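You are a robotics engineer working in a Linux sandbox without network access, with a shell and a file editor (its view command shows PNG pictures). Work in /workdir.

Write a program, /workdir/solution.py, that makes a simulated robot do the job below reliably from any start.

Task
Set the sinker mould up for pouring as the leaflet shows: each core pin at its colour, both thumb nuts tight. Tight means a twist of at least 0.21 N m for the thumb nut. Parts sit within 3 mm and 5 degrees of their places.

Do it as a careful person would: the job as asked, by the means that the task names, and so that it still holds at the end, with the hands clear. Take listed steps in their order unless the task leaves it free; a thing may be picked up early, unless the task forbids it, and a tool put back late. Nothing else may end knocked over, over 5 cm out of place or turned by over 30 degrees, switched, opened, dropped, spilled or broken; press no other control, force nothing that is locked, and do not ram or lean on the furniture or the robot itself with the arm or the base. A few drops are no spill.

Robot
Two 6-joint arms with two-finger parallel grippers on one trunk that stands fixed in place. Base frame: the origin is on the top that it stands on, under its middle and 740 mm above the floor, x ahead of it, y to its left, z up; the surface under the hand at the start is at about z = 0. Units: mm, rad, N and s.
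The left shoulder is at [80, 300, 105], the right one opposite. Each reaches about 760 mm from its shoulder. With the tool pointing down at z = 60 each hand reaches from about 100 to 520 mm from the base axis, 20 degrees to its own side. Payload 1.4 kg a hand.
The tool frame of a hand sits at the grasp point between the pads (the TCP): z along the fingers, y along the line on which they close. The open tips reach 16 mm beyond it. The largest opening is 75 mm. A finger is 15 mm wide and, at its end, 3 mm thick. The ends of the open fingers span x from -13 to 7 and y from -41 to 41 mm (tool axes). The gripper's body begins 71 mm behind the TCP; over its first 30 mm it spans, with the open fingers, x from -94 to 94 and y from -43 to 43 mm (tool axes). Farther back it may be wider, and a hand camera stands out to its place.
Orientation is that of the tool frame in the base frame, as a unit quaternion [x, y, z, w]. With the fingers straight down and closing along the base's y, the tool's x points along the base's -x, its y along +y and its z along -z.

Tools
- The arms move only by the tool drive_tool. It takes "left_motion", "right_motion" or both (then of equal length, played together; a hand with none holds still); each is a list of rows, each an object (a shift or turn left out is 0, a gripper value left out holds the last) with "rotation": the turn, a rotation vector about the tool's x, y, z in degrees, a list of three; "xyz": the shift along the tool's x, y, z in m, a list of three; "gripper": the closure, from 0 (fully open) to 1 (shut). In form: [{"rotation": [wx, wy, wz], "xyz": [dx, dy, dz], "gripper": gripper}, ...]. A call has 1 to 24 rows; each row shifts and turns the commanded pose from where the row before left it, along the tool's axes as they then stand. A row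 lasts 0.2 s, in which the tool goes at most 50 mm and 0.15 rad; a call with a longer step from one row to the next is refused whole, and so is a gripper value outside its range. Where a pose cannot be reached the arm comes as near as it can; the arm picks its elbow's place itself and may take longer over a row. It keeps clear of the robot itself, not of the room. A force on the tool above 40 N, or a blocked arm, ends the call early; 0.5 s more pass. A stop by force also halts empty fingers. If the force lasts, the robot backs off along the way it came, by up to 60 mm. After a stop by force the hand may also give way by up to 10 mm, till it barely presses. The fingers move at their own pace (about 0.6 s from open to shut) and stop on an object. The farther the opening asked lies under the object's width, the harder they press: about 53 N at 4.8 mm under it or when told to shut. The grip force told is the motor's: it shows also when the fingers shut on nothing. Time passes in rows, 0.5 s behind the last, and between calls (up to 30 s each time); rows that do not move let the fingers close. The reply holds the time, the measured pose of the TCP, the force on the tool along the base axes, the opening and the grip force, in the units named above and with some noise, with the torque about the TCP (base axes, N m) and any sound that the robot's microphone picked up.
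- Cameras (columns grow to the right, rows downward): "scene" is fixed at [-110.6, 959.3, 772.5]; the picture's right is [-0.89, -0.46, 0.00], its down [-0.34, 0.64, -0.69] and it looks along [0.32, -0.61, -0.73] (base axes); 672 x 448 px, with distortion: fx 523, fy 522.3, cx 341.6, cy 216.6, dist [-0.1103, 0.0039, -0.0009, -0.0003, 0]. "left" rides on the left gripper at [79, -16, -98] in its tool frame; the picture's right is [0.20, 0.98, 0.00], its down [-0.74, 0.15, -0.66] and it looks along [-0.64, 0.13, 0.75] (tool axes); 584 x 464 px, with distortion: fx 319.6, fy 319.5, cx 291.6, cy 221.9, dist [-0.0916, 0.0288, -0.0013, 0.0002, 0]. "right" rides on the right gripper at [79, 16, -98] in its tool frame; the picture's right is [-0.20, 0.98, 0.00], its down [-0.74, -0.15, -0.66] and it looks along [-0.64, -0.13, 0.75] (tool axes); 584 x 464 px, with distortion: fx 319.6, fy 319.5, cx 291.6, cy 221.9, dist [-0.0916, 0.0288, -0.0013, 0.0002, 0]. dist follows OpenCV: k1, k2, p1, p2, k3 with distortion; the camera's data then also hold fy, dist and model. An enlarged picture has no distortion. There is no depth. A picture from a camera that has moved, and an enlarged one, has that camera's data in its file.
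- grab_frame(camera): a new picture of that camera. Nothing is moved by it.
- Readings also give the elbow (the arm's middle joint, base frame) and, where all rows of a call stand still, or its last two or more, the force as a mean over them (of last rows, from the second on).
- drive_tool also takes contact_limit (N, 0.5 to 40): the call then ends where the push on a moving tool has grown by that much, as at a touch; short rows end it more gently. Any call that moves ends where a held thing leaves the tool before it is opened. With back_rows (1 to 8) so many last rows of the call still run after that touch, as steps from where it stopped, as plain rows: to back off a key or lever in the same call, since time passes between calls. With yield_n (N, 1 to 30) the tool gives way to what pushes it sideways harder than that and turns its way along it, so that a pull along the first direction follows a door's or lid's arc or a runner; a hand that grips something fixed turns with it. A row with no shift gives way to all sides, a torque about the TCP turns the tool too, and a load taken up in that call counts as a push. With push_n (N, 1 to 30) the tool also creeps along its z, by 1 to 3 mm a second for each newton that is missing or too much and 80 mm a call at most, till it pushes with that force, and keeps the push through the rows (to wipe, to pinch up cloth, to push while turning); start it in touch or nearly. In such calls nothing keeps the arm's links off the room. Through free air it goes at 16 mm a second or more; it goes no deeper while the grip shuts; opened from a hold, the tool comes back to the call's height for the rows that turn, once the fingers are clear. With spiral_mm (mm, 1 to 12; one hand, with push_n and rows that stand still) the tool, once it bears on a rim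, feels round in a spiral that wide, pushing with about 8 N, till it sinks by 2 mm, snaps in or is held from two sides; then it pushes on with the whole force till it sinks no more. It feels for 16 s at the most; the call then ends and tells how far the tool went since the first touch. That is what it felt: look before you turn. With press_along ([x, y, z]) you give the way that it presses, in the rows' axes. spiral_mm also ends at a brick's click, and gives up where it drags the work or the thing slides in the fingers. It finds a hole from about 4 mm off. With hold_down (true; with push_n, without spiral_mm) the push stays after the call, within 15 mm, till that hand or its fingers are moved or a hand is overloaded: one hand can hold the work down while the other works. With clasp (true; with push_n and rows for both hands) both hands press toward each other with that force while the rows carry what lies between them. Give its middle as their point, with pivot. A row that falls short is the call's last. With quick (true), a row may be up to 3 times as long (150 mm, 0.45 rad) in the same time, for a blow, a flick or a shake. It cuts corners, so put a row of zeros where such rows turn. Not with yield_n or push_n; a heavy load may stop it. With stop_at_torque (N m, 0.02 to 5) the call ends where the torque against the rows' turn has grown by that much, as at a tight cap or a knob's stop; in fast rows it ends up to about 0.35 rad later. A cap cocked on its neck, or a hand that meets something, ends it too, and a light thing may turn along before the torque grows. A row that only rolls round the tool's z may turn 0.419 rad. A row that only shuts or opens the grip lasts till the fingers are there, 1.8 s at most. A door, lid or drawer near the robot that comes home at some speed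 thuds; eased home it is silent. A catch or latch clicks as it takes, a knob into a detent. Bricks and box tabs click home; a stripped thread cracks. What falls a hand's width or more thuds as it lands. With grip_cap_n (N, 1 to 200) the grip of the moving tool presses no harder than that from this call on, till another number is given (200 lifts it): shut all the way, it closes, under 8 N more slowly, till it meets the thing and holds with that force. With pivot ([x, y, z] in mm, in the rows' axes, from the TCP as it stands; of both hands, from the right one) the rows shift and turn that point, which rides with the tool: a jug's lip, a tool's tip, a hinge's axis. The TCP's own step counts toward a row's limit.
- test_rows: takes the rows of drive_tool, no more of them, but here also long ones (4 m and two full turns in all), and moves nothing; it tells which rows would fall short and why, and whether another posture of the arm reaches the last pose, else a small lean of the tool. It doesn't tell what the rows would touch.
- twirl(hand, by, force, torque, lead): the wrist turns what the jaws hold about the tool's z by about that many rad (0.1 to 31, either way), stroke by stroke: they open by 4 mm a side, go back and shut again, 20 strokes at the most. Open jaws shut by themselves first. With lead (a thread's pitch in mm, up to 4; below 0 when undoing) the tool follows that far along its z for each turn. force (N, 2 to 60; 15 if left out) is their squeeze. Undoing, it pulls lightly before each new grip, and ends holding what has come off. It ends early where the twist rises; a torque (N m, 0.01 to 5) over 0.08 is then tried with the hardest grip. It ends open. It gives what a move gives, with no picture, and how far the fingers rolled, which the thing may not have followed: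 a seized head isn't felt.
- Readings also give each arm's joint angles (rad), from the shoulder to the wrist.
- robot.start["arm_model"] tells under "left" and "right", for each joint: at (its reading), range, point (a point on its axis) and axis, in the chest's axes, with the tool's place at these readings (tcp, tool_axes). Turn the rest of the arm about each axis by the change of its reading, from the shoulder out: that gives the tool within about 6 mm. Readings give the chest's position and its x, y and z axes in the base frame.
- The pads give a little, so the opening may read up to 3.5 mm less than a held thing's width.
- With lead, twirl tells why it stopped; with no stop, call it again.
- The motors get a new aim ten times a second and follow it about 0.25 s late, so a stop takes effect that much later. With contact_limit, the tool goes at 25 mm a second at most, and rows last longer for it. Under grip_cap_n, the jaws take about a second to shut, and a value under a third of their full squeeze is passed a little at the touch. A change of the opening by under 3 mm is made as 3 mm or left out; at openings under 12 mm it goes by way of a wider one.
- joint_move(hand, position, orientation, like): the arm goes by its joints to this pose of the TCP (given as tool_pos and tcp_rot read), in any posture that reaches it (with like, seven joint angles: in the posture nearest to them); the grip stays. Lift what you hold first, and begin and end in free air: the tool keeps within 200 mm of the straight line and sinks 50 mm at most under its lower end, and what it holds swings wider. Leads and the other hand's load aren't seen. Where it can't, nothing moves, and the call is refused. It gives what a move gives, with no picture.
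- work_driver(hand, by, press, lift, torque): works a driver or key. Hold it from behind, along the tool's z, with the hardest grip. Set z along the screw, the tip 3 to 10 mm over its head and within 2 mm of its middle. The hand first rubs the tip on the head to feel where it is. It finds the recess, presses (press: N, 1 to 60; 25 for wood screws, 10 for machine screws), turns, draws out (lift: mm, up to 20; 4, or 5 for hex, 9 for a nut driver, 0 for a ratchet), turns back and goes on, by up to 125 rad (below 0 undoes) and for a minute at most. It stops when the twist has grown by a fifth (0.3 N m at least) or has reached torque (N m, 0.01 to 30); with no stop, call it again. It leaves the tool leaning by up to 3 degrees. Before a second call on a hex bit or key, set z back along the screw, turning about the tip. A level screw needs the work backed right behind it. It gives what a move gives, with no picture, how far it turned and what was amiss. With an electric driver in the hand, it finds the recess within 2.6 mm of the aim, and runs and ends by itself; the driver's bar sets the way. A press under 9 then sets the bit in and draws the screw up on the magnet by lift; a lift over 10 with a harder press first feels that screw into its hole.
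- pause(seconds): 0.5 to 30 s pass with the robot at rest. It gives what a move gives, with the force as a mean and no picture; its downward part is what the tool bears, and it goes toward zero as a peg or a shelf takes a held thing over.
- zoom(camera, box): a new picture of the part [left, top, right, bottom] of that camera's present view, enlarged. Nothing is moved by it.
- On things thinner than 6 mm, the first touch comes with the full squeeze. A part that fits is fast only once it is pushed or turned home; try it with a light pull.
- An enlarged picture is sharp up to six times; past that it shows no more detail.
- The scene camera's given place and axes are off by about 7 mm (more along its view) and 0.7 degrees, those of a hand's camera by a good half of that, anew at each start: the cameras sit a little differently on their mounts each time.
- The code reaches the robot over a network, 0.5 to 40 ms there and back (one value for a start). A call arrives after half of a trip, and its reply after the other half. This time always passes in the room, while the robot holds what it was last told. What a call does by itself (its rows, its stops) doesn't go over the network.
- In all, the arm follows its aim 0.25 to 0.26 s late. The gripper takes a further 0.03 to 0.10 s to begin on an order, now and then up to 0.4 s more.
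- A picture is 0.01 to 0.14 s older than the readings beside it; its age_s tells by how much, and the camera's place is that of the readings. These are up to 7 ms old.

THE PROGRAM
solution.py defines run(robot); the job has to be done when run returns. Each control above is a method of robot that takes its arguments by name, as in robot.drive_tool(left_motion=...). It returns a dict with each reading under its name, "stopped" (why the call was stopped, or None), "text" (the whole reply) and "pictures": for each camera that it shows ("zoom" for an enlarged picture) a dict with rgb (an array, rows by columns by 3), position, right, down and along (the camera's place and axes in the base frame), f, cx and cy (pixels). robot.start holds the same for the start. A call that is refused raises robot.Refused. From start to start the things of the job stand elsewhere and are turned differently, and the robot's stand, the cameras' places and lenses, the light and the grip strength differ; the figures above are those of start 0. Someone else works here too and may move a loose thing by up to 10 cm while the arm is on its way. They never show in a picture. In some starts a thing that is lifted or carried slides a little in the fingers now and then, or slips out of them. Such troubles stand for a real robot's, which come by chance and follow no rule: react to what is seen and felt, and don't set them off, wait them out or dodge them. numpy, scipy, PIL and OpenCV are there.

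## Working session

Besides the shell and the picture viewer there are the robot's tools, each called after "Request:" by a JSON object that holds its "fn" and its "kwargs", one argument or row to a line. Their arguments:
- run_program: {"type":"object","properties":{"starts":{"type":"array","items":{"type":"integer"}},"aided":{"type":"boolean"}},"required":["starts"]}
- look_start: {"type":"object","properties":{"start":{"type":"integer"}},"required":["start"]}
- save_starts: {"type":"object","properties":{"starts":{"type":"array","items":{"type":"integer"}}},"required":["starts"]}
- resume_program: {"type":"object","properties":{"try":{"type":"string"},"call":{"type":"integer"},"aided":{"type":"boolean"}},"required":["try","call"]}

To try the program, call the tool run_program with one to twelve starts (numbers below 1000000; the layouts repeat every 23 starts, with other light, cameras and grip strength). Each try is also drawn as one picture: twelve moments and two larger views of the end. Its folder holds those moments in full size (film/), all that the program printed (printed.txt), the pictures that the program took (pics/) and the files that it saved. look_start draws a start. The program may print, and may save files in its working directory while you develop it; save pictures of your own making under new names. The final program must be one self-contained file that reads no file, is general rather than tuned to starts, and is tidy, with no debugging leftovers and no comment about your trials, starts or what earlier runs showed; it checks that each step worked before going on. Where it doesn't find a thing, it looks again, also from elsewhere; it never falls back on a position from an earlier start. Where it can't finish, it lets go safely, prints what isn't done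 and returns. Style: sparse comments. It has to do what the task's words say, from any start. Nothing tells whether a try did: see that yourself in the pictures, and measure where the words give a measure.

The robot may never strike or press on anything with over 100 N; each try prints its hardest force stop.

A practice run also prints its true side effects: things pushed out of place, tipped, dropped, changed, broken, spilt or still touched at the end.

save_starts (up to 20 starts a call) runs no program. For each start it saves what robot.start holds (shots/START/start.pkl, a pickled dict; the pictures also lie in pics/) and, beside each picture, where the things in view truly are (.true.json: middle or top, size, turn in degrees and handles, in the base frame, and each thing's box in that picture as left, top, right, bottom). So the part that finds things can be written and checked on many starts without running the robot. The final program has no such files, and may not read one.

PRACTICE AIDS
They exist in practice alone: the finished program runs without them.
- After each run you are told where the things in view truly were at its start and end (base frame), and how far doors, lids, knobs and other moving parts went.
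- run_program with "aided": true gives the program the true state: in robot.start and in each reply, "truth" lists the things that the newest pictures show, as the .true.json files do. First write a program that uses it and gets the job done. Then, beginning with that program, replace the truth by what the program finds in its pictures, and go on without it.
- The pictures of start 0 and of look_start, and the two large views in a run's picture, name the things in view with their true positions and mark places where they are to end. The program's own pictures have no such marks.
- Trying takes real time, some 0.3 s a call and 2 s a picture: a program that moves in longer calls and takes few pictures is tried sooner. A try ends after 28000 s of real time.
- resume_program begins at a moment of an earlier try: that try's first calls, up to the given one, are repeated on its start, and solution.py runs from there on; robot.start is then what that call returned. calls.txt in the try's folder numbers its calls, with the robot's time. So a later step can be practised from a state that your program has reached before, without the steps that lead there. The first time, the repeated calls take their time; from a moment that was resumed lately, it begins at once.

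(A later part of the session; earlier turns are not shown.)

```bash
cd /workdir && for s in 50 55; do echo "--- $s"; grep -nE '=====|DONE|TROUBLE|MISHAP|STOPPED|LOSE|LOOK_FOR|LAY|PUSH_HOME|CALIBRATE|plan|examine' runs/024_start$s/log.txt | cut -c1-210 | head -70; done
```

```text
--- 50
3:[8 9s] CALIBRATE left
26:[52 75s] examine left nut[270.2 211.7   7.2] z[ 0.01 -0.01  1.  ] s0.79 -> nut[270.1 211.8   7.5] z[ 0.01 -0.01  1.  ] s0.79
27:[53 75s] examine left nut[328.1 149.4   7. ] z[ 0.01 -0.01  1.  ] s0.75 -> nut[327.8 149.8   7.5] z[ 0.   -0.01  1.  ] s0.74
28:[54 75s] examine left dowel[484.1 207.5   4.9] z[-0.04  1.    0.02] s0.54 -> dowel[482.2 209.5   5. ] z[ 0.01  1.   -0.  ] s0.34
29:[56 75s] examine left dowel[446.9 646.3  14.1] z[ 0.02 -0.01  1.  ] s0.72 -> dowel[447.3 645.9  14. ] z[ 0.01 -0.01  1.  ] s0.84
30:[57 75s] examine left dowel[486.5 596.2   4.9] z[ 0.03  1.   -0.01] s0.54 -> dowel[485.4 595.8   5. ] z[ 0.1   0.99 -0.  ] s0.35
31:[58 75s] examine left dowel[500.4 583.9   5. ] z[ 0.12  0.99 -0.01] s0.52 -> dowel[500.  583.3   5.1] z[ 0.11  0.99 -0.02] s0.33
32:[60 75s] examine left blue[324.9 629.4   6.4] z[ 0.99  0.15 -0.  ] s0.74 -> blue[324.8 629.2   6.6] z[ 0.99  0.15 -0.  ] s0.67
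33:[61 75s] examine left yellow[234.  641.8   8.3] z[-0.31  0.95  0.02] s0.68 -> yellow[234.8 641.3   6.7] z[-0.32  0.95  0.01] s0.82
34:[63 75s] examine left spacer[121.9 478.5   5. ] z[0. 0. 1.] s0.88 -> spacer[122.  478.3   5. ] z[ 0.   -0.01  1.  ] s0.85
35:[64 75s] examine left red[146.7 590.6   5.7] z[ 0.88 -0.46  0.06] s0.81 -> red[146.4 590.7   7.2] z[ 0.88 -0.47  0.06] s0.86
36:[74 75s] examine scene dowel[486.4 579.2   5. ] z[-0.  1. -0.] s0.52 -> dowel[485.9 578.    5. ] z[0.03 1.   0.01] s0.45
37:[75 75s] examine scene dowel[486.6 537.5   5. ] z[0.   1.   0.01] s0.49 -> dowel[486.3 534.2   5. ] z[ 0.03  1.   -0.  ] s0.49
38:[76 75s] examine scene dowel[486.9 560.3   5. ] z[-0.04  1.    0.01] s0.46 -> dowel[486.2 568.1   5.1] z[-0.    1.   -0.01] s0.41
39:[78 75s] examine scene dowel[486.2 571.8   5. ] z[0.02 1.   0.  ] s0.50 -> dowel[486.2 569.9   5. ] z[ 0.03  1.   -0.  ] s0.41
40:[79 75s] examine scene dowel[485.9 560.2   5. ] z[0.04 1.   0.  ] s0.46 -> dowel[486.4 552.2   5.1] z[-0.02  1.    0.01] s0.42
41:[82 75s] examine scene dowel[488.6 202.6   5. ] z[-0.02  1.   -0.01] s0.50 -> dowel[487.8 203.5   5.1] z[0.02 1.   0.  ] s0.35
42:[83 75s] examine scene dowel[ 545.5 -339.4    5.1] z[-0.65  0.76 -0.  ] s0.49 -> dowel[ 546.7 -342.4    5. ] z[-0.7   0.72  0.  ] s0.45
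44:[94 114s] examine left spacer[168.4 309.2   4.8] z[ 0. -0.  1.] s0.77 -> spacer[168.3 308.9   5. ] z[-0.    0.01  1.  ] s0.82
45:[95 114s] examine left dowel[200.8 446.4  13.9] z[ 0. -0.  1.] s0.58 -> dowel[200.6 446.2  14. ] z[0.   0.01 1.  ] s0.82
46:[96 114s] examine left dowel[224. 439.  14.] z[ 0. -0.  1.] s0.54 -> dowel[223.3 442.9  15.9] z[-0.02  0.    1.  ] s0.49
47:[97 114s] examine left dowel[230.3 394.    4.9] z[0.01 1.   0.  ] s0.53 -> dowel[236.1 394.3   8. ] z[0.01 1.   0.  ] s0.35
48:[98 114s] examine left dowel[236.8 394.    5. ] z[-0.  1.  0.] s0.52 -> dowel[236.3 394.3   5. ] z[0.01 1.   0.  ] s0.38
67:[99 114s] ===== ['dowel', 'dowel']
68:[99 114s] plan dowel[200.6 446.2  14. ] z[0.   0.01 1.  ] s0.82 [54. 13. 27.] left 0.64 slack 0 grasp [ 9.  0. 18.  0.] z [-0.   -0.01 -1.  ] q [-0.64 -0.04  2.24  0.99  1.59 -0.67] stop None
70:[104 125s] examine left dowel[200.6 446.2  14. ] z[0.   0.01 1.  ] s0.82 -> dowel[201.4 449.4  14. ] z[ 0.   -0.01  1.  ] s0.83
72:[108 129s] examine left dowel[201.4 449.4  14. ] z[ 0.   -0.01  1.  ] s0.83 -> dowel[201.4 449.8  14. ] z[ 0. -0.  1.] s0.92
92:[148 183s] DONE
93:[148 183s] ===== ['dowel']
94:[148 183s] plan dowel[447.3 645.9  14. ] z[ 0.01 -0.01  1.  ] s0.84 [-54.  13.  27.] left 4.23 slack 0 grasp [  9. -10.  18.   0.] z [ 0.16 -0.04 -0.99] q [-0.84  0.91  0.91  1.27  1.45  2.02] stop None
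96:[152 190s] examine left dowel[447.3 645.9  14. ] z[ 0.01 -0.01  1.  ] s0.84 -> dowel[446.5 646.7  14. ] z[-0.01 -0.    1.  ] s0.81
98:[155 194s] examine left dowel[446.5 646.7  14. ] z[-0.01 -0.    1.  ] s0.84 -> dowel[446.7 646.7  14. ] z[-0.02 -0.    1.  ] s0.73
116:[196 254s] DONE
117:[196 254s] ===== ['red', 'yellow', 'blue']
118:[196 254s] plan yellow[234.8 641.3   6.7] z[-0.32  0.95  0.01] s0.82 [  0. -45.  26.] left 0.40 slack 0 grasp [ 0. 90. 18.  0.] z [-0.  0. -1.] q [-1.15  0.61  1.46  1.11  1.6   0.72] stop None
120:[202 263s] examine left yellow[234.8 641.3   6.7] z[-0.32  0.95  0.01] s0.82 -> yellow[233.9 643.3   6.9] z[-0.32  0.95  0.02] s0.71
122:[206 268s] examine left yellow[233.9 643.3   6.9] z[-0.32  0.95  0.02] s0.82 -> yellow[234.7 643.3   6.8] z[-0.32  0.95  0.02] s0.78
136:[236 304s] DONE
137:[236 304s] ===== ['red', 'blue']
138:[236 304s] plan blue[324.8 629.2   6.6] z[ 0.99  0.15 -0.  ] s0.67 [ 33. -45.  26.] left 0.44 slack 0 grasp [ 0. 90. 18.  0.] z [-0. -0. -1.] q [-0.81  0.8   1.13  1.25  1.59 -0.69] stop None
140:[239 308s] examine left blue[324.8 629.2   6.6] z[ 0.99  0.15 -0.  ] s0.67 -> blue[325.4 631.2   6.6] z[0.99 0.15 0.02] s0.72
143:[245 317s] examine left blue[325.4 631.2   6.6] z[0.99 0.15 0.02] s0.72 -> blue[326.9 630.8   6.6] z[0.99 0.14 0.01] s0.80
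156:[272 346s] DONE
157:[272 346s] ===== ['red']
158:[272 346s] plan red[146.4 590.7   7.2] z[ 0.88 -0.47  0.06] s0.86 [-33. -45.  26.] left 0.67 slack 0 grasp [ 0. 90. 18.  0.] z [ 0.05 -0.03 -1.  ] q [-1.14  0.18  2.05  0.95  1.54 -1.65] stop None
160:[275 350s] examine left red[146.4 590.7   7.2] z[ 0.88 -0.47  0.06] s0.86 -> red[147.  592.6   7.3] z[ 0.88 -0.46  0.05] s0.83
162:[279 355s] examine left red[147.  592.6   7.3] z[ 0.88 -0.46  0.05] s0.86 -> red[147.6 592.2   7.3] z[ 0.88 -0.47  0.06] s0.82
175:[305 384s] DONE
176:[305 384s] ===== ['top']
184:[313 388s] plan top[405.  307.8   8. ] z[0. 0. 1.] s0.90 [ 0.  0. 34.] left 0.64 slack 0 grasp [ 0.  0. 18.  0.] z [ 0.  0. -1.] q [ 0.11  0.37  1.8   1.01  1.58 -1.58] stop None
186:[319 398s] examine left top[405.  307.8   8. ] z[0. 0. 1.] s0.90 -> top[394.6 289.9  23.3] z[0.01 0.08 1.  ] s0.24
187:[321 400s] LOSE top[405.  307.8   8. ] z[0. 0. 1.] s0.90
189:[325 403s] plan top[389.2 261.3   8. ] z[0. 0. 1.] s0.80 [ 0.  0. 34.] left 0.69 slack 0 grasp [ 0.  0. 18.  0.] z [ 0.  0. -1.] q [ 0.25  0.35  1.83  1.    1.58 -1.43] stop None
191:[328 409s] examine left top[389.2 261.3   8. ] z[0. 0. 1.] s0.80 -> top[390.  260.1   8.9] z[-0.01  0.    1.  ] s0.79
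193:[331 413s] examine left top[390.  260.1   8.9] z[-0.01  0.    1.  ] s0.80 -> top[390.1 259.8   8.8] z[-0.01  0.    1.  ] s0.77
196:[342 430s] STOPPED drive_tool stopped in row 1 (left hand): the held thing left the tool; the commanded pose is now the measured one
197:[342 430s] TROUBLE in go stopped in row 1 (left hand): the held thing left the tool; the commanded pose is now the measured one
198:[344 432s] TROUBLE in install there is no way to set the top down
199:[344 432s] MISHAP free_hands
200:[347 435s] LOSE top[300.5 329.9 118.6] z[-0.02 -0.01  1.  ] s0.80
202:[352 438s] examine left red[197.1 398.3   7.3] z[ 0.99 -0.11  0.02] s0.66 -> red[192.6 399.2  14.7] z[ 0.99 -0.13 -0.04] s0.69
203:[353 438s] examine left yellow[170.5 390.3   8.4] z[-0.37  0.93  0.01] s0.55 -> yellow[171.8 390.1   6.6] z[-0.35  0.93  0.  ] s0.76
204:[356 438s] examine left dowel[501.2 608.1   5.1] z[0.97 0.25 0.  ] s0.51 -> dowel[517.4 613.    5.1] z[0.96 0.27 0.  ] s0.34
205:[358 438s] examine left dowel[491.5 596.1   4.9] z[ 0.1   0.99 -0.  ] s0.45 -> dowel[485.4 594.    5.1] z[ 0.05  1.   -0.01] s0.35
206:[361 438s] examine scene dowel[487.5 345.8   5. ] z[0.02 1.   0.  ] s0.52 -> dowel[486.9 348.6   5. ] z[0.05 1.   0.  ] s0.40
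207:[362 438s] examine scene dowel[487.5 345.8   5. ] z[0.02 1.   0.  ] s0.51 -> dowel[486.9 353.2   5. ] z[0.05 1.   0.  ] s0.45
208:[363 438s] examine scene dowel[487.6 366.    5. ] z[-0.    1.    0.01] s0.50 -> dowel[487.3 366.2   5.1] z[0.   1.   0.01] s0.51
209:[364 438s] examine scene dowel[487.6 362.7   5. ] z[ 0.  1. -0.] s0.50 -> dowel[487.2 363.    5. ] z[0.02 1.   0.  ] s0.48
210:[365 438s] examine scene dowel[487.4 415.6   5. ] z[0. 1. 0.] s0.49 -> dowel[487.3 411.    5. ] z[-0.02  1.   -0.  ] s0.40
211:[366 438s] examine scene dowel[486.5 462.2   5. ] z[ 0.06  1.   -0.  ] s0.47 -> dowel[487.1 465.4   5. ] z[0.01 1.   0.01] s0.51
--- 55
3:[8 9s] CALIBRATE left
26:[48 63s] examine left spacer[425.5   0.5   4.5] z[ 0. -0.  1.] s0.84 -> spacer[425.    0.9   5. ] z[ 0.01 -0.01  1.  ] s0.89
27:[49 63s] examine left nut[235.2 -13.    7. ] z[ 0.   -0.01  1.  ] s0.76 -> nut[235.1 -12.7   7.5] z[-0. -0.  1.] s0.77
28:[51 63s] examine left red[217.3 272.    6.9] z[-0.91 -0.41 -0.02] s0.81 -> red[217.  271.9   6.7] z[-0.91 -0.42  0.01] s0.84
29:[52 63s] examine left dowel[190.  259.8   4.9] z[ 0.91  0.42 -0.01] s0.51 -> dowel[188.3 263.2   5. ] z[ 0.91  0.41 -0.01] s0.00
30:[53 63s] examine left dowel[209.2 245.4   5.1] z[ 0.  1. -0.] s0.46 -> dowel[209.2 245.9   7.5] z[ 0.01  1.   -0.  ] s0.38
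31:[55 63s] examine left dowel[417.  257.2  13.9] z[ 0.01 -0.01  1.  ] s0.71 -> dowel[416.7 257.2  14. ] z[ 0.01 -0.01  1.  ] s0.69
32:[58 63s] examine left spacer[ 44.2 -71.8   4.6] z[-0. -0.  1.] s0.86 -> spacer[ 44.1 -71.4   5. ] z[ 0. -0.  1.] s0.88
33:[60 63s] examine left dowel[503.7 366.7   5.1] z[0.99 0.17 0.  ] s0.45 -> dowel[510.6 367.9   5. ] z[ 0.98  0.17 -0.  ] s0.34
34:[62 63s] examine left dowel[218.9 247.8  14. ] z[ 0. -0.  1.] s0.65 -> dowel[219.3 247.6  15. ] z[-0.02  0.02  1.  ] s0.45
36:[68 83s] examine scene dowel[421.  256.5  13.9] z[ 0. -0.  1.] s0.80 -> dowel[420.9 256.1  14. ] z[0. 0. 1.] s0.88
37:[69 83s] examine scene blue[179.3 384.9   6.4] z[ 0.51 -0.86  0.02] s0.63 -> blue[178.9 383.6   7.2] z[ 0.53 -0.85  0.05] s0.00
38:[70 83s] examine scene blue[179.3 384.8   6.2] z[ 0.53 -0.85  0.05] s0.61 -> blue[178.9 383.6   7.2] z[ 0.53 -0.85  0.05] s0.62
39:[71 83s] examine scene dowel[487.6 329.7   5. ] z[ 0.  1. -0.] s0.57 -> dowel[487.8 331.2   5. ] z[ 0.01  1.   -0.  ] s0.36
40:[72 83s] examine scene dowel[489.9 355.4   5. ] z[ 0.16  0.99 -0.  ] s0.48 -> dowel[489.9 354.9   5. ] z[0.14 0.99 0.  ] s0.36
41:[74 83s] examine scene nut[136.5  83.2   7.5] z[-0.  0.  1.] s0.80 -> nut[136.6  83.1   7.5] z[-0.  0.  1.] s0.86
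42:[75 83s] examine scene dowel[187.5 253.4   5. ] z[0.91 0.41 0.01] s0.52 -> dowel[187.5 252.3   5.1] z[0.94 0.35 0.01] s0.00
43:[76 83s] examine scene dowel[163.8 242.7   4.9] z[ 0.91  0.42 -0.  ] s0.51 -> dowel[164.6 242.6   5. ] z[ 0.92  0.4  -0.  ] s0.00
44:[77 83s] examine scene dowel[182. 251.   5.] z[-0.91 -0.41 -0.  ] s0.48 -> dowel[188.1 253.2   5. ] z[-0.92 -0.4   0.  ] s0.00
45:[78 83s] examine scene dowel[213.2 135.7   5. ] z[0.01 1.   0.  ] s0.46 -> dowel[209.1 128.6  15. ] z[ 0.01  1.   -0.  ] s0.40
46:[79 83s] examine scene dowel[213.2 135.8   5.1] z[0. 1. 0.] s0.45 -> dowel[209.1 128.6  15. ] z[ 0.01  1.   -0.  ] s0.40
47:[81 83s] examine scene dowel[213.2 135.8   5. ] z[0. 1. 0.] s0.46 -> dowel[209.1 128.6  15. ] z[ 0.01  1.   -0.  ] s0.39
48:[84 83s] examine scene dowel[486.   87.1   5. ] z[ 0.01  1.   -0.  ] s0.61 -> dowel[485.7  81.9   5. ] z[-0.01  1.   -0.01] s0.38
49:[85 83s] examine scene dowel[486.4 134.8   4.9] z[ 0.02  1.   -0.01] s0.58 -> dowel[486.2 132.2   5.1] z[-0.03  1.   -0.  ] s0.38
50:[87 83s] examine scene dowel[487.1 292.6   5. ] z[-0.01  1.    0.  ] s0.56 -> dowel[487.1 285.1   5. ] z[-0.02  1.   -0.  ] s0.43
51:[91 83s] examine scene dowel[485.3 -18.    5. ] z[ 0.01  1.   -0.01] s0.53 -> dowel[485.1 -18.6   5.1] z[-0.03  1.    0.  ] s0.38
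52:[93 83s] examine scene dowel[485.5  -4.7   5. ] z[ 0.01  1.   -0.  ] s0.58 -> dowel[485.3  -9.2   5. ] z[-0.02  1.   -0.01] s0.33
54:[99 109s] examine left dowel[276.7 467.9  13.9] z[0.01 0.   1.  ] s0.72 -> dowel[276.5 468.2  14. ] z[ 0.01 -0.01  1.  ] s0.84
55:[102 109s] examine left yellow[ 84.9 462.6   6.9] z[-0.95 -0.3   0.04] s0.85 -> yellow[ 84.6 462.6   6.8] z[-0.96 -0.29  0.03] s0.83
75:[106 118s] ===== ['dowel', 'dowel']
76:[106 118s] plan dowel[420.9 256.1  14. ] z[0. 0. 1.] s0.88 [-54.  13.  27.] left 0.46 slack 0 grasp [ 9.  0. 18.  0.] z [-0. -0. -1.] q [0.11 0.59 1.43 1.15 1.58 0.11] stop None
78:[110 125s] examine left dowel[420.9 256.1  14. ] z[0. 0. 1.] s0.88 -> dowel[420.9 257.3  14. ] z[-0. -0.  1.] s0.80
80:[114 129s] examine left dowel[420.9 257.3  14. ] z[-0. -0.  1.] s0.88 -> dowel[421.2 257.7  14. ] z[ 0. -0.  1.] s0.88
94:[141 168s] TROUBLE in insert the dowel is not at its place
97:[149 175s] DONE
98:[149 175s] ===== ['dowel']
99:[149 175s] plan dowel[276.5 468.2  14. ] z[ 0.01 -0.01  1.  ] s0.84 [54. 13. 27.] left 4.69 slack 0 grasp [  9. -10.  18.   0.] z [-0.18  0.05 -0.98] q [-0.45  0.34  1.85  1.12  1.72 -0.71] stop None
101:[152 179s] examine left dowel[276.5 468.2  14. ] z[ 0.01 -0.01  1.  ] s0.84 -> dowel[279.4 469.8  14. ] z[ 0.01 -0.01  1.  ] s0.79
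103:[156 183s] examine left dowel[279.4 469.8  14. ] z[ 0.01 -0.01  1.  ] s0.84 -> dowel[280.3 469.6  14. ] z[ 0.02 -0.01  1.  ] s0.81
122:[194 236s] DONE
123:[194 236s] ===== ['red', 'yellow', 'blue']
124:[194 236s] plan yellow[ 84.6 462.6   6.8] z[-0.96 -0.29  0.03] s0.83 [  0. -45.  26.] left 12.90 slack 1 grasp [ 30. -90.  18.   1.] z [-0.02 -0.01 -1.  ] q [-1.28 -0.3   2.51  0.97  1.62 -0.99] stop None
126:[198 250s] examine left yellow[ 84.6 462.6   6.8] z[-0.96 -0.29  0.03] s0.83 -> yellow[ 88.  463.4   6.6] z[-0.96 -0.27 -0.01] s0.87
128:[201 255s] examine left yellow[ 88.  463.4   6.6] z[-0.96 -0.27 -0.01] s0.87 -> yellow[ 88.6 464.1   6.5] z[-0.96 -0.28 -0.01] s0.79
131:[210 268s] LAY yellow [200.  460.    6.5] [-0.87  0.5   0.  ]
136:[223 288s] plan yellow[200.  460.    6.5] z[-0.87  0.5  -0.  ] s0.87 [  0. -45.  26.] left 12.13 slack 1 grasp [ 30. -90.  18.   1.] z [ 0.  0. -1.] q [-0.76 -0.1   2.36  0.91  1.6  -1.28] stop None
138:[226 298s] examine left yellow[200.  460.    6.5] z[-0.87  0.5  -0.  ] s0.87 -> yellow[202.7 457.9   6.6] z[-0.87  0.5   0.01] s0.86
140:[230 303s] examine left yellow[202.7 457.9   6.6] z[-0.87  0.5   0.01] s0.87 -> yellow[203.4 458.3   6.5] z[-0.87  0.5   0.01] s0.78
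143:[239 316s] LAY yellow [200.  460.    6.5] [-0.87  0.5   0.  ]
148:[253 335s] plan yellow[200.  460.    6.5] z[-0.87  0.5  -0.  ] s0.87 [  0. -45.  26.] left 12.13 slack 1 grasp [ 30. -90.  18.   1.] z [ 0.  0. -1.] q [-0.76 -0.1   2.36  0.91  1.6  -1.28] stop None
150:[256 345s] examine left yellow[200.  460.    6.5] z[-0.87  0.5  -0.  ] s0.87 -> yellow[199.6 457.8   6.5] z[-0.87  0.5   0.  ] s0.85
152:[260 350s] examine left yellow[199.6 457.8   6.5] z[-0.87  0.5   0.  ] s0.87 -> yellow[200.5 457.8   6.6] z[-0.87  0.5   0.01] s0.75
155:[269 362s] LAY yellow [200.  460.    6.5] [-0.87  0.5   0.  ]
160:[282 380s] plan yellow[200.  460.    6.5] z[-0.87  0.5  -0.  ] s0.87 [  0. -45.  26.] left 12.13 slack 1 grasp [ 30. -90.  18.   1.] z [-0.  0. -1.] q [-0.76 -0.1   2.36  0.91  1.6  -1.28] stop None
162:[285 391s] examine left yellow[200.  460.    6.5] z[-0.87  0.5  -0.  ] s0.87 -> yellow[199.6 458.    6.6] z[-0.87  0.5   0.01] s0.85
164:[289 396s] examine left yellow[199.6 458.    6.6] z[-0.87  0.5   0.01] s0.87 -> yellow[200.2 458.3   6.6] z[-0.86  0.5   0.  ] s0.77
167:[298 408s] LAY yellow [200.  460.    6.5] [-0.87  0.5   0.  ]
172:[312 427s] plan yellow[200.  460.    6.5] z[-0.87  0.5  -0.  ] s0.87 [  0. -45.  26.] left 12.13 slack 1 grasp [ 30. -90.  18.   1.] z [ 0.  0. -1.] q [-0.76 -0.1   2.36  0.91  1.6  -1.28] stop None
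174:[315 438s] examine left yellow[200.  460.    6.5] z[-0.87  0.5  -0.  ] s0.87 -> yellow[207.  454.3   6.5] z[-0.87  0.5  -0.  ] s0.85
176:[319 442s] examine left yellow[207.  454.3   6.5] z[-0.87  0.5  -0.  ] s0.87 -> yellow[208.  454.2   6.7] z[-0.87  0.5   0.01] s0.73
179:[328 454s] LAY yellow [200.  460.    6.5] [-0.87  0.5   0.  ]
184:[341 473s] TROUBLE in install the yellow cannot be brought round
185:[341 473s] MISHAP free_hands
186:[344 476s] ===== ['red', 'yellow', 'blue']
187:[344 476s] plan yellow[200.  460.    6.5] z[-0.87  0.5   0.  ] s0.87 [  0. -45.  26.] left 12.13 slack 1 grasp [ 30. -90.  18.   1.] z [ 0.  0. -1.] q [-0.76 -0.1   2.36  0.91  1.6  -1.28] stop None
189:[347 486s] examine left yellow[200.  460.    6.5] z[-0.87  0.5   0.  ] s0.87 -> yellow[200.1 458.3   6.5] z[-0.87  0.5   0.01] s0.85
191:[351 491s] examine left yellow[200.1 458.3   6.5] z[-0.87  0.5   0.01] s0.87 -> yellow[200.8 458.4   6.7] z[-0.87  0.5   0.01] s0.74
194:[360 504s] LAY yellow [200.  460.    6.5] [-0.87  0.5   0.  ]
199:[374 523s] plan yellow[200.  460.    6.5] z[-0.87  0.5   0.  ] s0.87 [  0. -45.  26.] left 12.13 slack 1 grasp [ 30. -90.  18.   1.] z [ 0.  0. -1.] q [-0.76 -0.1   2.36  0.91  1.6  -1.28] stop None
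201:[377 534s] examine left yellow[200.  460.    6.5] z[-0.87  0.5   0.  ] s0.87 -> yellow[201.  458.7   6.5] z[-0.87  0.5   0.  ] s0.85
```

```bash
cd /workdir && cat src/50_eyes.py
```

```text
# ---------------------------------------------------------------- looking

SPOTS = GRID[20:86:2, ::2].reshape(-1, 3)  # where parts are looked for
MOULD_SPAN = np.array([(x, y, z) for x in (-85, 0, 85) for y, z in ((-72, 8), (27, 26))], float)


class Eyes:
    def __init__(self, robot, rig):
        self.robot, self.rig = robot, rig
        self.lenses = robot.start['pictures']
        self.woods = {camera: [] for camera in self.lenses}
        for camera, picture in self.lenses.items():
            self.note_wood(self.view(camera, picture))

    def note_wood(self, view):
        uv = view.project(SPOTS[abs(SPOTS[:, 1]) < 550])
        uv = uv[view.shows(uv)]
        woods = self.woods[view.camera]
        if len(uv) > 60:
            shade = shades(sample(view.rgb, uv))
            woods.append(np.median(shade[shade[:, 1] < np.percentile(shade[:, 1], 15) + 0.12], 0))
        view.wood = np.median(woods, 0)

    def view(self, camera, picture):
        q = self.rig.arms[camera].q if camera in SIDES else None
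        view = View(picture, self.rig.camera(camera, q), camera, q)
        if self.woods[camera]:
            view.wood = np.median(self.woods[camera], 0)
        for arm in self.rig.arms.values():
            frames, own = arm.frames(arm.q), arm.name == camera
            for body in hand_bodies(arm.width, own):
                view.hide(apply(frames[-1], body), 1.5 if own else 12)
            for link, balls in LINK_BALLS.items():
                view.hide(apply(frames[link], balls[:, :3]), balls[0, 3])
        view.hide(POLE[:, :3], 25)
        return view

    def wide(self, camera):
        view = self.view(camera, self.robot.grab_frame(camera=camera)['pictures'][camera])
        self.note_wood(view)
        return view

    def finder(self, camera):
        """The camera's present field of view, without taking a picture."""
        return self.view(camera, self.lenses[camera])

    def zoom(self, finder, middle, times):
        size = np.ceil(finder.size / np.clip(times, 1.05, 6))
        corner = np.round(np.clip(middle - size / 2, 0, finder.size - size))
        reply = self.robot.zoom(camera=finder.camera, box=[int(v) for v in (*corner, *corner + size)])
        return self.view(finder.camera, reply['pictures']['zoom'])

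    def close(self, camera, points, margin):
        """An enlarged view of these points and a margin round them."""
        finder = self.finder(camera)
        uv, rim = finder.project(points), margin * finder.scale(points.mean(0))
        low, high = (np.clip(v, 0, finder.size) for v in (uv.min(0) - rim, uv.max(0) + rim))
        return self.zoom(finder, (low + high) / 2, (finder.size / (high - low + 1)).min())

    def tiles(self, wide, weights):
        """Enlarged views that cover the weighted spots, the likeliest first."""
        weights = weights * wide.sees(SPOTS)
        if not weights.any():
            return
        times = np.clip(1.8 / np.average(wide.scale(SPOTS), weights=weights), 1.5, 6)
        half, uv = wide.size / times / 2, wide.project(SPOTS)
        ticks = [np.linspace(h, s - h, int(np.ceil((times - 1) / step)) + 1)
                 for h, s, step in zip(half, wide.size, (0.85, 0.8))]
        tiles = [(weights[np.all(abs(uv - middle) < 0.85 * half, 1)].sum(), middle) for middle in product(*ticks)]
        for gain, middle in sorted(tiles, reverse=True):
            if gain > 0.015 * weights.sum():
                yield self.zoom(wide, np.array(middle), times)


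def lookouts(arm):
    """Postures from which the hand's camera looks down on the table."""
    low, high = [-2., -0.8, 0.5, 0.7, 0.55, -1.95], [2., 0.9, 2.4, 1.48, 2.59, 1.95]
    postures = np.random.default_rng(0).uniform(low, high, (8000, 6))
    postures[::2, 3] = high[3]
    return [q for q in postures if 110 < arm.tool(q)[2, 3] < 380
            and arm.camera(q)[2, :3] @ (0, -0.3, 0.95) < -0.68]


class Scout:
    """Moves the arms through free air, calibrates them and finds things."""

    def __init__(self, robot):
        self.robot = robot
        self.rig, self.world = Rig(robot), World()
        self.eyes = Eyes(robot, self.rig)
        self.arms = list(self.rig.arms.values())
        self.lookouts = {arm: lookouts(arm) for arm in self.arms}
        self.feet = {arm: Thing('foot', arm.base) for arm in self.arms}
        self.world.things += self.feet.values()
        self.ready = []
        self.mould = None
        self.spilt = False  # whether a part has been let fall

    @property
    def shut(self):
        return any(top.placed for top in self.world.named('top'))

    def other(self, arm):
        return self.arms[arm is self.arms[0]]

    def room(self, arm, skip=(), slack=0.):
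        return Room(self.world, arm, self.other(arm), skip, slack)

    def margin(self, arm):
        return 18 if arm in self.ready else 32

    def go(self, arm, q, width=None, slack=0.):
        path = route(self.room(arm, slack=slack), q, max(arm.width, width or 0), self.margin(arm))
        if path is None:
            raise Trouble('no clear way')
        if arm.drift > 200:
            arm.jump(raised(arm, arm.q, arm.tool()[2, 3] + 8))
        arm.follow(path, 0.5 if arm.load else 0.75, width)
        if abs(arm.q - q).max() > 0.12:
            arm.drift = np.inf
            raise Trouble('the arm fell short')

    def go_to_best(self, arm, gain):
        """Goes to the lookout whose view gains most; tells whether there was one."""
        finder, room, rated = self.eyes.finder(arm.name), self.room(arm), []
        for q in self.lookouts[arm]:
            finder.T, finder.q = arm.camera(q), q
            way = abs(q - arm.q).max()
            rated.append((gain(finder) * (way > 0.15) / (1 + 0.12 * way), q))
        rated = sorted((r for r in rated if r[0] > 0), key=lambda r: -r[0])
        clear = (q for _, q in rated if room.at(q, arm.width) > self.margin(arm))
        for q in islice(clear, 5):
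            with suppress(Trouble):
                self.go(arm, q)
                return True
        return False

    def rest(self, arm):
        """Folds an arm up out of the way."""
        for swing in (-1., -0.5, 0., 0.2):
            q = np.r_[swing, FOLDED[1:]]
            if abs(arm.q - q).max() < 0.12:
                return
            if swing > 0 or self.room(arm).at(q, arm.width) > self.margin(arm):
                with suppress(Trouble):
                    self.go(arm, q)
                    return

    def hide_things(self, view, things, margin=2.):
        view = view.copy()
        for thing in things:
            for box in thing.kind.solids:
                view.hide(apply(thing.T, hull(box)), margin)
        return view

    def view_of(self, camera, thing, margin):
        """An enlarged view of a thing, that knows what may stand in front of it."""
        view, arm = self.eyes.close(camera, thing.span, margin), self.rig.arms.get(camera)
        balls = carry(thing.T, balls_of(thing.kind))
        for fixture, box in self.world.fixtures(thing):
            if np.all(beside(apply(inv(fixture.T), balls[:, :3]), box) > balls[:, 3] + 1):
                view.screen(fixture.T, box)
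        if arm and arm.load and thing.name in ROUND:
            view.paint(view.open, thing.span, 3, 1)
            for box in fingertips(arm.width):
                view.screen(arm.tool(), box)
        return view

    def see_mould(self, view, least=0.55):
        """The mould as it lies in this view; or None."""
        doubt = 2 * self.rig.doubt(view.camera, view.q, self.mould.at)
        reach, turn = 2.5 * np.sqrt(np.linalg.eigvalsh(doubt[:3, :3])[2]), 2 * np.sqrt(doubt[5, 5])
        view = self.hide_things(view, [t for t in self.world.named(*PARTS) if t.name != 'top' or not t.placed])
        seen = locate(view, 'mould', self.mould.T, doubt, max(reach, 4),
                      np.arange(-(turn // 0.025), turn / 0.025) * 0.025, shut_mould if self.shut else open_mould)
        return seen if seen.score > least else None

    def sight(self, view, seen):
        if seen:
            self.rig.sight(view, seen)
            self.mould.T = self.rig.mould
            for arm, foot in self.feet.items():
                foot.T = arm.base

    def find_mould(self):
        cameras = ['scene']
        for y, arm in product((250, 50, 400, 150, 0), self.arms):
            for camera in cameras:
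                found = find_large(self.eyes.wide(camera), 'mould', SPOTS)
                if found and found.score > 0.47:
                    view = self.eyes.close(camera, apply(found.T, MOULD_SPAN), 50)
                    found = locate(view, 'mould', found.T, spread(20, 20, 0.05, 0.1), 10, (-0.03, 0, 0.03))
                    if found.score > 0.6:
                        self.mould = Thing('mould', found.T, placed=True)
                        self.world.things.append(self.mould)
                        self.sight(view, found)
                        return
            spots = SPOTS[norm(SPOTS - (280, y * arm.side, 0)) < 170]
            self.go_to_best(arm, lambda finder: finder.sees(spots).mean() ** 4)
            cameras = [arm.name, 'scene']
        raise Trouble('the mould is not to be seen')

    def calibrate(self, arm):
        """Looks at the mould from the postures that tell most about the arm's errors."""
        def gain(finder):
            if not finder.sees(apply(self.mould.T, MOULD_SPAN)).all() or any(
                    abs(finder.q - q).max() < 0.35 for q in visited):
                return 0
            blur = spread(0.3, 0.3, 0.002, 0.001) * (norm(finder.eye - self.mould.at) / 250) ** 4
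            H, noise = self.rig.influence(arm.name, finder.q, self.mould.at)
            return np.linalg.slogdet(np.eye(6) + np.linalg.solve(noise + blur, H @ self.rig.cov @ H.T))[1]

        visited = []
        for _ in range(16):
            if self.rig.count(arm.name) >= 7:
                self.ready += [arm] * (arm not in self.ready)
                return
            if not self.rig.count('scene') or not visited:
                self.map(self.scene())
            self.rest(self.other(arm))
            if not self.go_to_best(arm, gain):
                unknown = GRID[(self.world.height > 100) & (norm(GRID - self.mould.at) < 400)][::5]
                self.go_to_best(arm, lambda finder: finder.sees(unknown[unknown[:, 0] < 420]).sum())
            view = self.eyes.wide(arm.name)
            seen = self.see_mould(view)
            if seen and all(abs(arm.q - q).max() > 0.2 for q in visited):
                close = self.eyes.close(arm.name, apply(seen.T, MOULD_SPAN), 30)
                self.sight(close, self.see_mould(close))
                view.T = arm.camera()
            if self.rig.count(arm.name):
                self.map(view)
            visited.append(arm.q)
        raise Trouble(f'the {arm.name} hand does not see the mould')

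    def scene(self):
        """A view from the fixed camera, once that has seen the mould; or None."""
        if not self.rig.count('scene'):
            view = self.eyes.close('scene', apply(self.mould.T, MOULD_SPAN), 60)
            seen = self.see_mould(view)
            if not seen:
                return None
            self.sight(view, seen)
        return self.eyes.wide('scene')

    def unmasked(self, view, name):
        """The view without the things that could be taken for one of that name."""
        view = self.hide_things(view, self.world.named(*{'top', 'stand', 'foot'} - {name}))
        if name in ('top', *BOARDS):
            return self.hide_things(view, self.world.named(*{'mould', 'peg board'} - {name}), 0)
        _, block, _, *posts = self.mould.kind.solids
        for box in (block, *posts):
            view.hide(apply(self.mould.T, hull(box)), 1)
        return self.hide_things(view, [thing for thing in self.world.named(*PARTS) if thing.placed])

    def examine(self, camera, guess, reach):
        """A close look at a loose part; gives it as seen, resting on what is under it."""
        name, kind = guess.name, guess.kind
        view = self.view_of(camera, guess, reach + 8)
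        poses, turns, tilt = [shift(*guess.at)], np.arange(-0.12, 0.13, 0.02), 0.006
        axis = unit(guess.T[:3, 2] * (1, 1, 0))
        if name in COLOURS:
            poses = [lying(way * axis + slope * UP, guess.at) for way in (1, -1) for slope in (-0.12, 0.02, 0.16)]
            tilt = 0.08
        elif name == 'top':
            poses = [pose(rz(heading(guess.T[:, 0]) + turn), guess.at) for turn in (0, np.pi)]
        elif guess.upright:
            turns = (0,)
        else:
            poses = [lying(axis, guess.at)]
        seen = max((locate(view, name, T, spread(15, 6, tilt, 0.01 + np.ptp(turns)), reach, turns) for T in poses),
                   key=lambda thing: thing.score)
        rest = kind.rest if seen.upright else kind.grasp.width / 2 + 15 * abs(seen.T[2, 2])
        sink = 2 if norm(view.eye - seen.at) < 200 and not view.steep(seen.at, 0.6) or name == 'top' else 0.05
        levels = self.world.levels(seen.at, guess) + self.world.levels(apply(seen.T, (0, 0, 20)), guess)
        drop = min((seen.at[2] - rest - z for z in levels), key=abs)
        if abs(drop) > 2 + sink + 8 / view.scale(seen.at) + 2 * np.sqrt(seen.cov[2, 2]):
            drop = min(0, seen.at[2] - rest)
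        if drop:
            spot = view.at_height(view.project(seen.at), seen.at[2] - drop)
            seen = locate(view, name, pose(seen.T[:3, :3], spot), spread(5, sink, tilt, 0.05), 1)
        seen.score *= looks_right(view, name, seen.T)
        return seen

    def rivals(self, found):
        if found.name in BOARDS:
            return [t for t in self.world.named(*BOARDS) if norm(t.at - found.at) < 80]
        return [t for t in self.world.named(*PARTS)
                if norm((t.at - found.at)[:2]) < (22 if t.name == found.name else 14)]

    def note(self, found):
        """Takes a find for a loose thing, unless a better one is in its place."""
        rivals = self.rivals(found)
        if found.plain and not any(t.placed or t.score > found.score for t in rivals):
            self.world.things = [t for t in self.world.things if t not in rivals] + [found]
            for spare in self.world.loose(found.name)[found.kind.count + (found.name in ROUND):]:
                self.world.things.remove(spare)

    def refit_boards(self, view):
        for board in self.world.named(*BOARDS):
            if view.sees(apply(board.T, board.kind.outline[:, :3])).mean() > 0.3:
                seen = locate(self.unmasked(view, board.name), board.name, board.T, spread(5, 0.1, 0.001, 0.03),
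                              12, np.arange(-0.04, 0.05, 0.02))
                if seen.plain:
                    board.T = seen.T

    def map(self, view):
        """Notes the large things in a wide view, and the free room."""
        if view is None:
            return
        if view.camera in SIDES:
            self.refit_boards(view)
        for name in ('top', *BOARDS):
            if not any(t.placed or t.score > 0.78 for t in self.world.named(name)):
                found = find_large(self.unmasked(view, name), name, SPOTS)
                if found and found.plain:
                    spot = view.at_height(view.project(found.at), found.kind.rest)
                    self.note(Thing(name, pose(rz(heading(found.T[:, 0])), spot), found.score))
        self.world.carve(view)

    def fallen(self, view):
        """Parts that lie on the block or on its top half."""
        level = PARTING + 16 * self.shut
        view = self.hide_things(view, [thing for thing in self.world.named(*ROUND, *COLOURS) if thing.placed])
        for at in STUDS:
            view.hide(apply(self.mould.T, hull(post(4, level, STUD_TOP, at))), 1)
        view.T = shift(0, 0, -level) @ view.T
        found = [replace(thing, T=shift(0, 0, level) @ thing.T)
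                 for thing in find_small(view, apply(self.mould.T, TOP_RIM[:, :3] * (1, 0.5, 0)))]
        return [thing for thing in found if max(self.world.levels(thing.at)) > level - 1]

    def scan(self, view):
        finds = find_small(self.unmasked(view, ''), SPOTS) + (self.fallen(view) if self.spilt else [])
        for found in sorted(finds, key=lambda t: -t.score):
            known = any(t.placed or t.score > min(0.7, found.score - 0.1) for t in self.rivals(found))
            supported = max(self.world.levels(found.at)) > 0 or on_table(view, found.name, found.T)
            if found.score > found.kind.plain and supported and view.steep(found.at) and not known:
                self.note(self.examine(view.camera, found, 5))

    def found(self, *names):
        return all(sum(t.placed or t.sure for t in self.world.named(name)) >= KINDS[name].count
                   for name in names)

    def search(self, weights, names, looks):
        """Looks the weighted spots over from one place after another till these things are found."""
        weights = weights.copy()
        for turn in range(looks):
            arm = self.ready[turn % len(self.ready)]
            self.rest(self.other(arm))
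            if turn % 3 == 1:
                view = self.scene()
            else:
                likely = weights > 0.02 * weights.max()
                self.go_to_best(arm, lambda finder: weights[likely] @ finder.sees(SPOTS[likely]))
                view = self.eyes.wide(arm.name)
            if view:
                self.map(view)
                for tile in self.eyes.tiles(view, weights):
                    self.scan(tile)
                    if self.found(*names):
                        break
                self.world.carve(view)
                weights[view.sees(SPOTS)] *= 0.2
            if self.found(*names):
                return
```

```bash
cd /workdir && sed -n '194,420p' runs/024_start50/log.txt | grep -v 'examine .* dowel' | cut -c1-200 | head -90; ls runs/024_start50 runs/024_start50/film
```

```text
[333 418s]   glide z 25.34 miss [-0.2   0.84 -0.12] (0.1,)  F [-0.1, 0.1, 0.5]
[336 421s] load 0.76 w 53.80 [-0.19  0.31 16.81] [0.002, 0.001, -1.0]
[342 430s] STOPPED drive_tool stopped in row 1 (left hand): the held thing left the tool; the commanded pose is now the measured one
[342 430s] TROUBLE in go stopped in row 1 (left hand): the held thing left the tool; the commanded pose is now the measured one
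[344 432s] TROUBLE in install there is no way to set the top down
[344 432s] MISHAP free_hands
[347 435s] LOSE top[300.5 329.9 118.6] z[-0.02 -0.01  1.  ] s0.80
[349 438s] go left [123. 442. 212.] [-0.96 -0.7   1.95  1.48  1.45 -1.33] err [-0.5 -1.6 -1. ]
[352 438s] examine left red[197.1 398.3   7.3] z[ 0.99 -0.11  0.02] s0.66 -> red[192.6 399.2  14.7] z[ 0.99 -0.13 -0.04] s0.69
[353 438s] examine left yellow[170.5 390.3   8.4] z[-0.37  0.93  0.01] s0.55 -> yellow[171.8 390.1   6.6] z[-0.35  0.93  0.  ] s0.76
[368 438s] examine scene spacer[211.2 334.4   5. ] z[-0. -0.  1.] s0.45 -> spacer[207.3 343.9  13. ] z[ 0. -0.  1.] s0.37
[372 479s] go left [165. 467. 190.] [-0.95 -0.45  1.91  1.48  1.35 -1.68] err [ 0.2  0.  -0.2]
[382 479s] ===== ['top']
[384 507s] go left [355. 469. 110.] [-0.17  0.46  1.5   1.48  2.05 -1.45] err [-0.2  0.2  0.7]
[385 507s] see_mould left 0.74 [-0.97  0.39  1.26  0.12  0.26 -0.4 ]
[386 507s] placed red 0.17 [-6.82 -2.57 -1.11  0.49  0.01  1.25]
[387 507s] see_mould left 0.74 [-0.84  0.34  1.09  0.14  0.21 -0.39]
[388 507s] placed yellow 0.18 [ 2.73  0.3   0.58  0.62 -0.   -1.05]
[389 507s] see_mould left 0.73 [-0.74  0.28  0.94  0.14  0.2  -0.37]
[390 507s] placed blue 0.33 [-1.41  3.18  0.02  1.57 -0.05 -2.39]
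[392 510s] go left [393. 330. 193.] [ 0.31  0.22  1.54  1.47  2.18 -1.58] err [ 0.1 -0.1 -1.6]
[393 510s] see_mould left 0.74 [ 1.23 -0.03  0.35 -0.01 -0.13 -0.3 ]
[394 510s] placed red 0.22 [-7.13  1.44  0.17 -0.05 -0.   -2.82]
[395 510s] see_mould left 0.73 [ 1.05 -0.03  0.28 -0.01 -0.13 -0.27]
[396 510s] placed yellow 0.24 [ 0.02  1.03 -0.24 -1.06 -0.    0.09]
[397 510s] see_mould left 0.73 [ 0.93 -0.07  0.3  -0.01 -0.11 -0.25]
[398 510s] placed blue 0.38 [ 1.12  0.92  0.51 -0.72 -0.01  1.25]
[400 514s] go left [354. 468. 109.] [-0.17  0.46  1.51  1.48  2.05 -1.45] err [-0.9 -0.9 -0.2]
[401 514s] see_mould left 0.75 [-0.89  1.11  0.83  0.11  0.16  0.04]
[402 514s] placed red 0.19 [-6.11 -3.79 -0.43 -0.49 -0.01  1.13]
[403 514s] see_mould left 0.76 [-0.8   1.    0.76  0.09  0.14  0.05]
[404 514s] placed yellow 0.18 [ 2.47  3.61  0.44 -0.12 -0.01  1.62]
[405 514s] see_mould left 0.75 [-0.69  0.93  0.75  0.1   0.12  0.04]
[406 514s] placed blue 0.36 [-1.76 -3.47  0.02 -0.44  0.03 -3.79]
[406 514s] TROUBLE in install a core pin has left its groove
[406 514s] MISHAP free_hands
[406 514s] ===== ['red', 'yellow', 'blue']
[406 514s] plan yellow[236.4 360.4  26. ] z[ 1. -0.  0.] s0.82 [  0. -45.  26.] left 0.84 slack 0 grasp [ 0. 90. 18.  0.] z [-0.  0. -1.] q [-0.25 -0.07  2.25  1.    1.59 -0.28] stop None
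[408 519s] go left [236. 360.  82.] [-0.25 -0.11  2.11  1.19  1.59 -0.28] err [-0.6  0.1 -0.5]
[409 519s] examine left yellow[236.4 360.4  26. ] z[ 1. -0.  0.] s0.82 -> yellow[231.9 365.9  33.7] z[-1.    0.08  0.06] s0.00
[411 522s] LOSE yellow[236.4 360.4  26. ] z[ 1. -0.  0.] s0.82
[413 524s] go left [118. 376. 159.] [-0.7  -0.8   2.16  1.48  1.55 -0.45] err [-0.6  0.3 -0.5]
[416 524s] plan red[236.5 393.3  26. ] z[ 1. -0.  0.] s0.86 [-33. -45.  26.] left 1.91 slack 0 grasp [ 0. 90. 18.  0.] z [-0.  0. -1.] q [-0.38 -0.03  2.22  1.    1.59 -0.41] stop None
[418 531s] go left [236. 394.  82.] [-0.38 -0.08  2.08  1.18  1.59 -0.41] err [-0.7  1.2 -0.6]
[419 531s] examine left red[236.5 393.3  26. ] z[ 1. -0.  0.] s0.86 -> red[227.1 392.5  15.4] z[ 1.    0.06 -0.06] s0.00
[421 534s] LOSE red[236.5 393.3  26. ] z[ 1. -0.  0.] s0.86
[423 536s] go left [118. 375. 159.] [-0.7  -0.8   2.16  1.48  1.55 -0.44] err [-0.1 -0.1 -0.5]
[426 536s] plan red[192.6 399.2  14.7] z[ 0.99 -0.13 -0.04] s0.69 [-33. -45.  26.] left 4.78 slack 0 grasp [ 0. 90. 18.  0.] z [-0.04  0.01 -1.  ] q [-0.44 -0.14  2.36  0.99  1.61 -0.59] stop None
[428 543s] go left [192. 399.  71.] [-0.44 -0.19  2.23  1.19  1.61 -0.59] err [-0.9 -0.5 -0.6]
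[429 543s] examine left red[192.6 399.2  14.7] z[ 0.99 -0.13 -0.04] s0.69 -> red[195.6 399.7   9.9] z[ 0.95 -0.11  0.3 ] s0.74
[429 543s] plan red[195.6 399.7   9.9] z[ 0.95 -0.11  0.3 ] s0.74 [-33. -45.  26.] left 5.06 slack 0 grasp [ 0. 90. 18.  0.] z [ 0.3  -0.03 -0.95] q [-0.63 -0.44  2.57  0.82  1.39 -0.75] stop None
[431 546s] go left [192. 399.  66.] [-0.62 -0.48  2.41  1.02  1.4  -0.74] err [ 0.1 -0.5 -0.4]
[432 546s] examine left red[195.6 399.7   9.9] z[ 0.95 -0.11  0.3 ] s0.74 -> red[194.3 400.1  14.5] z[ 1.   -0.07 -0.  ] s0.69
[432 546s] plan red[194.3 400.1  14.5] z[ 1.   -0.07 -0.  ] s0.74 [-33. -45.  26.] left 3.48 slack 0 grasp [ 0. 90. 18.  0.] z [-0.  0. -1.] q [-0.46 -0.16  2.38  0.97  1.59 -0.57] stop None
[434 549s] go left [195. 399.  70.] [-0.46 -0.21  2.24  1.16  1.59 -0.56] err [ 0.2 -0.8 -1. ]
[435 549s] examine left red[194.3 400.1  14.5] z[ 1.   -0.07 -0.  ] s0.74 -> red[194.9 399.4  11.3] z[ 0.94 -0.11  0.33] s0.74
[435 549s] plan red[194.9 399.4  11.3] z[ 0.94 -0.11  0.33] s0.74 [-33. -45.  26.] left 5.34 slack 0 grasp [ 0. 90. 18.  0.] z [ 0.33 -0.04 -0.94] q [-0.66 -0.46  2.58  0.82  1.36 -0.78] stop None
[437 553s] go left [192. 400.  67.] [-0.65 -0.5   2.42  1.02  1.36 -0.77] err [ 0.5 -0.3 -0.3]
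[438 553s] examine left red[194.9 399.4  11.3] z[ 0.94 -0.11  0.33] s0.74 -> red[192.7 400.   15.5] z[ 1.   -0.08  0.04] s0.71
[440 559s]   glide z 43.94 miss [-0.36 -0.06 -0.62] ()  F [-0.1, -0.6, 0.0]
[441 559s] examine left red[192.7 400.   15.5] z[ 1.   -0.08  0.04] s0.74 -> red[196.4 400.3   9.5] z[ 0.97 -0.1   0.21] s0.62
[441 559s] plan red[196.4 400.3   9.5] z[ 0.97 -0.1   0.21] s0.74 [-33. -45.  26.] left 4.52 slack 0 grasp [ 0. 90. 18.  0.] z [ 0.21 -0.02 -0.98] q [-0.57 -0.35  2.52  0.84  1.46 -0.69] stop None
[443 562s] go left [193. 400.  65.] [-0.57 -0.4   2.36  1.05  1.46 -0.68] err [-1.  -1.  -0.7]
[444 562s] examine left red[196.4 400.3   9.5] z[ 0.97 -0.1   0.21] s0.74 -> red[192.8 399.9  15.3] z[ 1.   -0.08  0.05] s0.66
[446 568s]   glide z 43.80 miss [-0.05 -0.33  0.53] ()  F [0.0, -0.7, -0.5]
[447 568s] examine left red[192.8 399.9  15.3] z[ 1.   -0.08  0.05] s0.74 -> red[190.5 400.1  17.6] z[ 0.97 -0.1   0.2 ] s0.61
[451 574s]   glide z 28.87 miss [-0.67 -0.25 -0.22] (0.1,)  F [-0.2, -0.1, 0.5]
[453 578s] TROUBLE in see_load the red is not in the fingers
[453 578s] TROUBLE in install the red is not in the fingers
[453 578s] MISHAP free_hands
[456 582s] LOSE red[190.9 402.7  97. ] z[ 0.97 -0.1   0.21] s0.74
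[459 586s] go left [200. 476. 241.] [-0.46 -0.4   1.79  1.48  1.87 -1.56] err [ 0.5  0.4 -1.9]
[462 586s] examine left red[194.8 398.4   7.5] z[ 0.98 -0.12  0.18] s0.86 -> red[194.8 398.9   9.8] z[ 0.96 -0.12  0.24] s0.73
[464 586s] examine left blue[237.2 303.5   6.7] z[0.98 0.07 0.17] s0.45 -> blue[236.  307.7  14.8] z[ 1.   -0.06 -0.02] s0.58
[464 586s] ===== ['red', 'yellow', 'blue']
[464 586s] plan red[194.8 398.9   9.8] z[ 0.96 -0.12  0.24] s0.73 [-33. -45.  26.] left 8.81 slack 0 grasp [ 0. 90. 18.  0.] z [ 0.23 -0.03 -0.97] q [-0.59 -0.38  2.53  0.85  1.43 -0.72] stop None
[466 596s] go left [192. 399.  66.] [-0.59 -0.43  2.38  1.05  1.43 -0.73] err [-0.4 -0.1  0.4]
[467 596s] examine left red[194.8 398.9   9.8] z[ 0.96 -0.12  0.24] s0.73 -> red[193.4 398.9  15.3] z[ 1.   -0.07  0.03] s0.74
[469 602s]   glide z 43.79 miss [-0.11  0.18 -0.46] ()  F [-0.6, 0.0, 0.5]
[470 602s] examine left red[193.4 398.9  15.3] z[ 1.   -0.07  0.03] s0.74 -> red[196.8 399.2   9.4] z[ 0.97 -0.08  0.21] s0.60
[470 602s] plan red[196.8 399.2   9.4] z[ 0.97 -0.08  0.21] s0.74 [-33. -45.  26.] left 7.49 slack 0 grasp [ 0. 90. 18.  0.] z [ 0.21 -0.02 -0.98] q [-0.56 -0.35  2.52  0.84  1.46 -0.66] stop None
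[472 605s] go left [193. 399.  65.] [-0.56 -0.4   2.36  1.05  1.47 -0.66] err [-1.2 -0.1 -1.1]
[473 605s] examine left red[196.8 399.2   9.4] z[ 0.97 -0.08  0.21] s0.74 -> red[198.2 399.2   8.5] z[ 0.98 -0.07  0.16] s0.68
[475 610s]   glide z 36.90 miss [-0.41 -0.25  0.71] ()  F [-0.2, 0.9, -0.3]
[476 610s] examine left red[198.2 399.2   8.5] z[ 0.98 -0.07  0.16] s0.74 -> red[198.9 399.3   8.8] z[ 0.98 -0.08  0.17] s0.56
[478 615s]   glide z 20.13 miss [-0.86 -0.29 -0.37] (0.1,)  F [-0.3, -1.1, -0.3]
[481 619s] load 0.39 w 11.80 [ 0.53  0.68 10.67] [-1.0, -0.0, 0.006]
[485 623s] go left [237. 392.  67.] [-0.37 -0.07  2.13  1.12  1.58 -0.41] err [-0.6 -0.6 -0.5]
[488 625s] load 0.73 w 11.80 [ 1.93  0.85 10.47] [-0.991, 0.0, -0.135]
[489 625s] see_mould left 0.85 [ 1.27  1.12 -0.84  0.02 -0.1   0.12]
runs/024_start50:
calls.txt
film
film.png
log.pkl
log.txt
map.png
pics
printed.txt
solution.py

runs/024_start50/film:
00_0s.png
01_69s.png
02_118s.png
03_251s.png
04_487s.png
05_674s.png
06_922s.png
07_1139s.png
08_1557s.png
09_2130s.png
10_2371s.png
11_2716s.png
```

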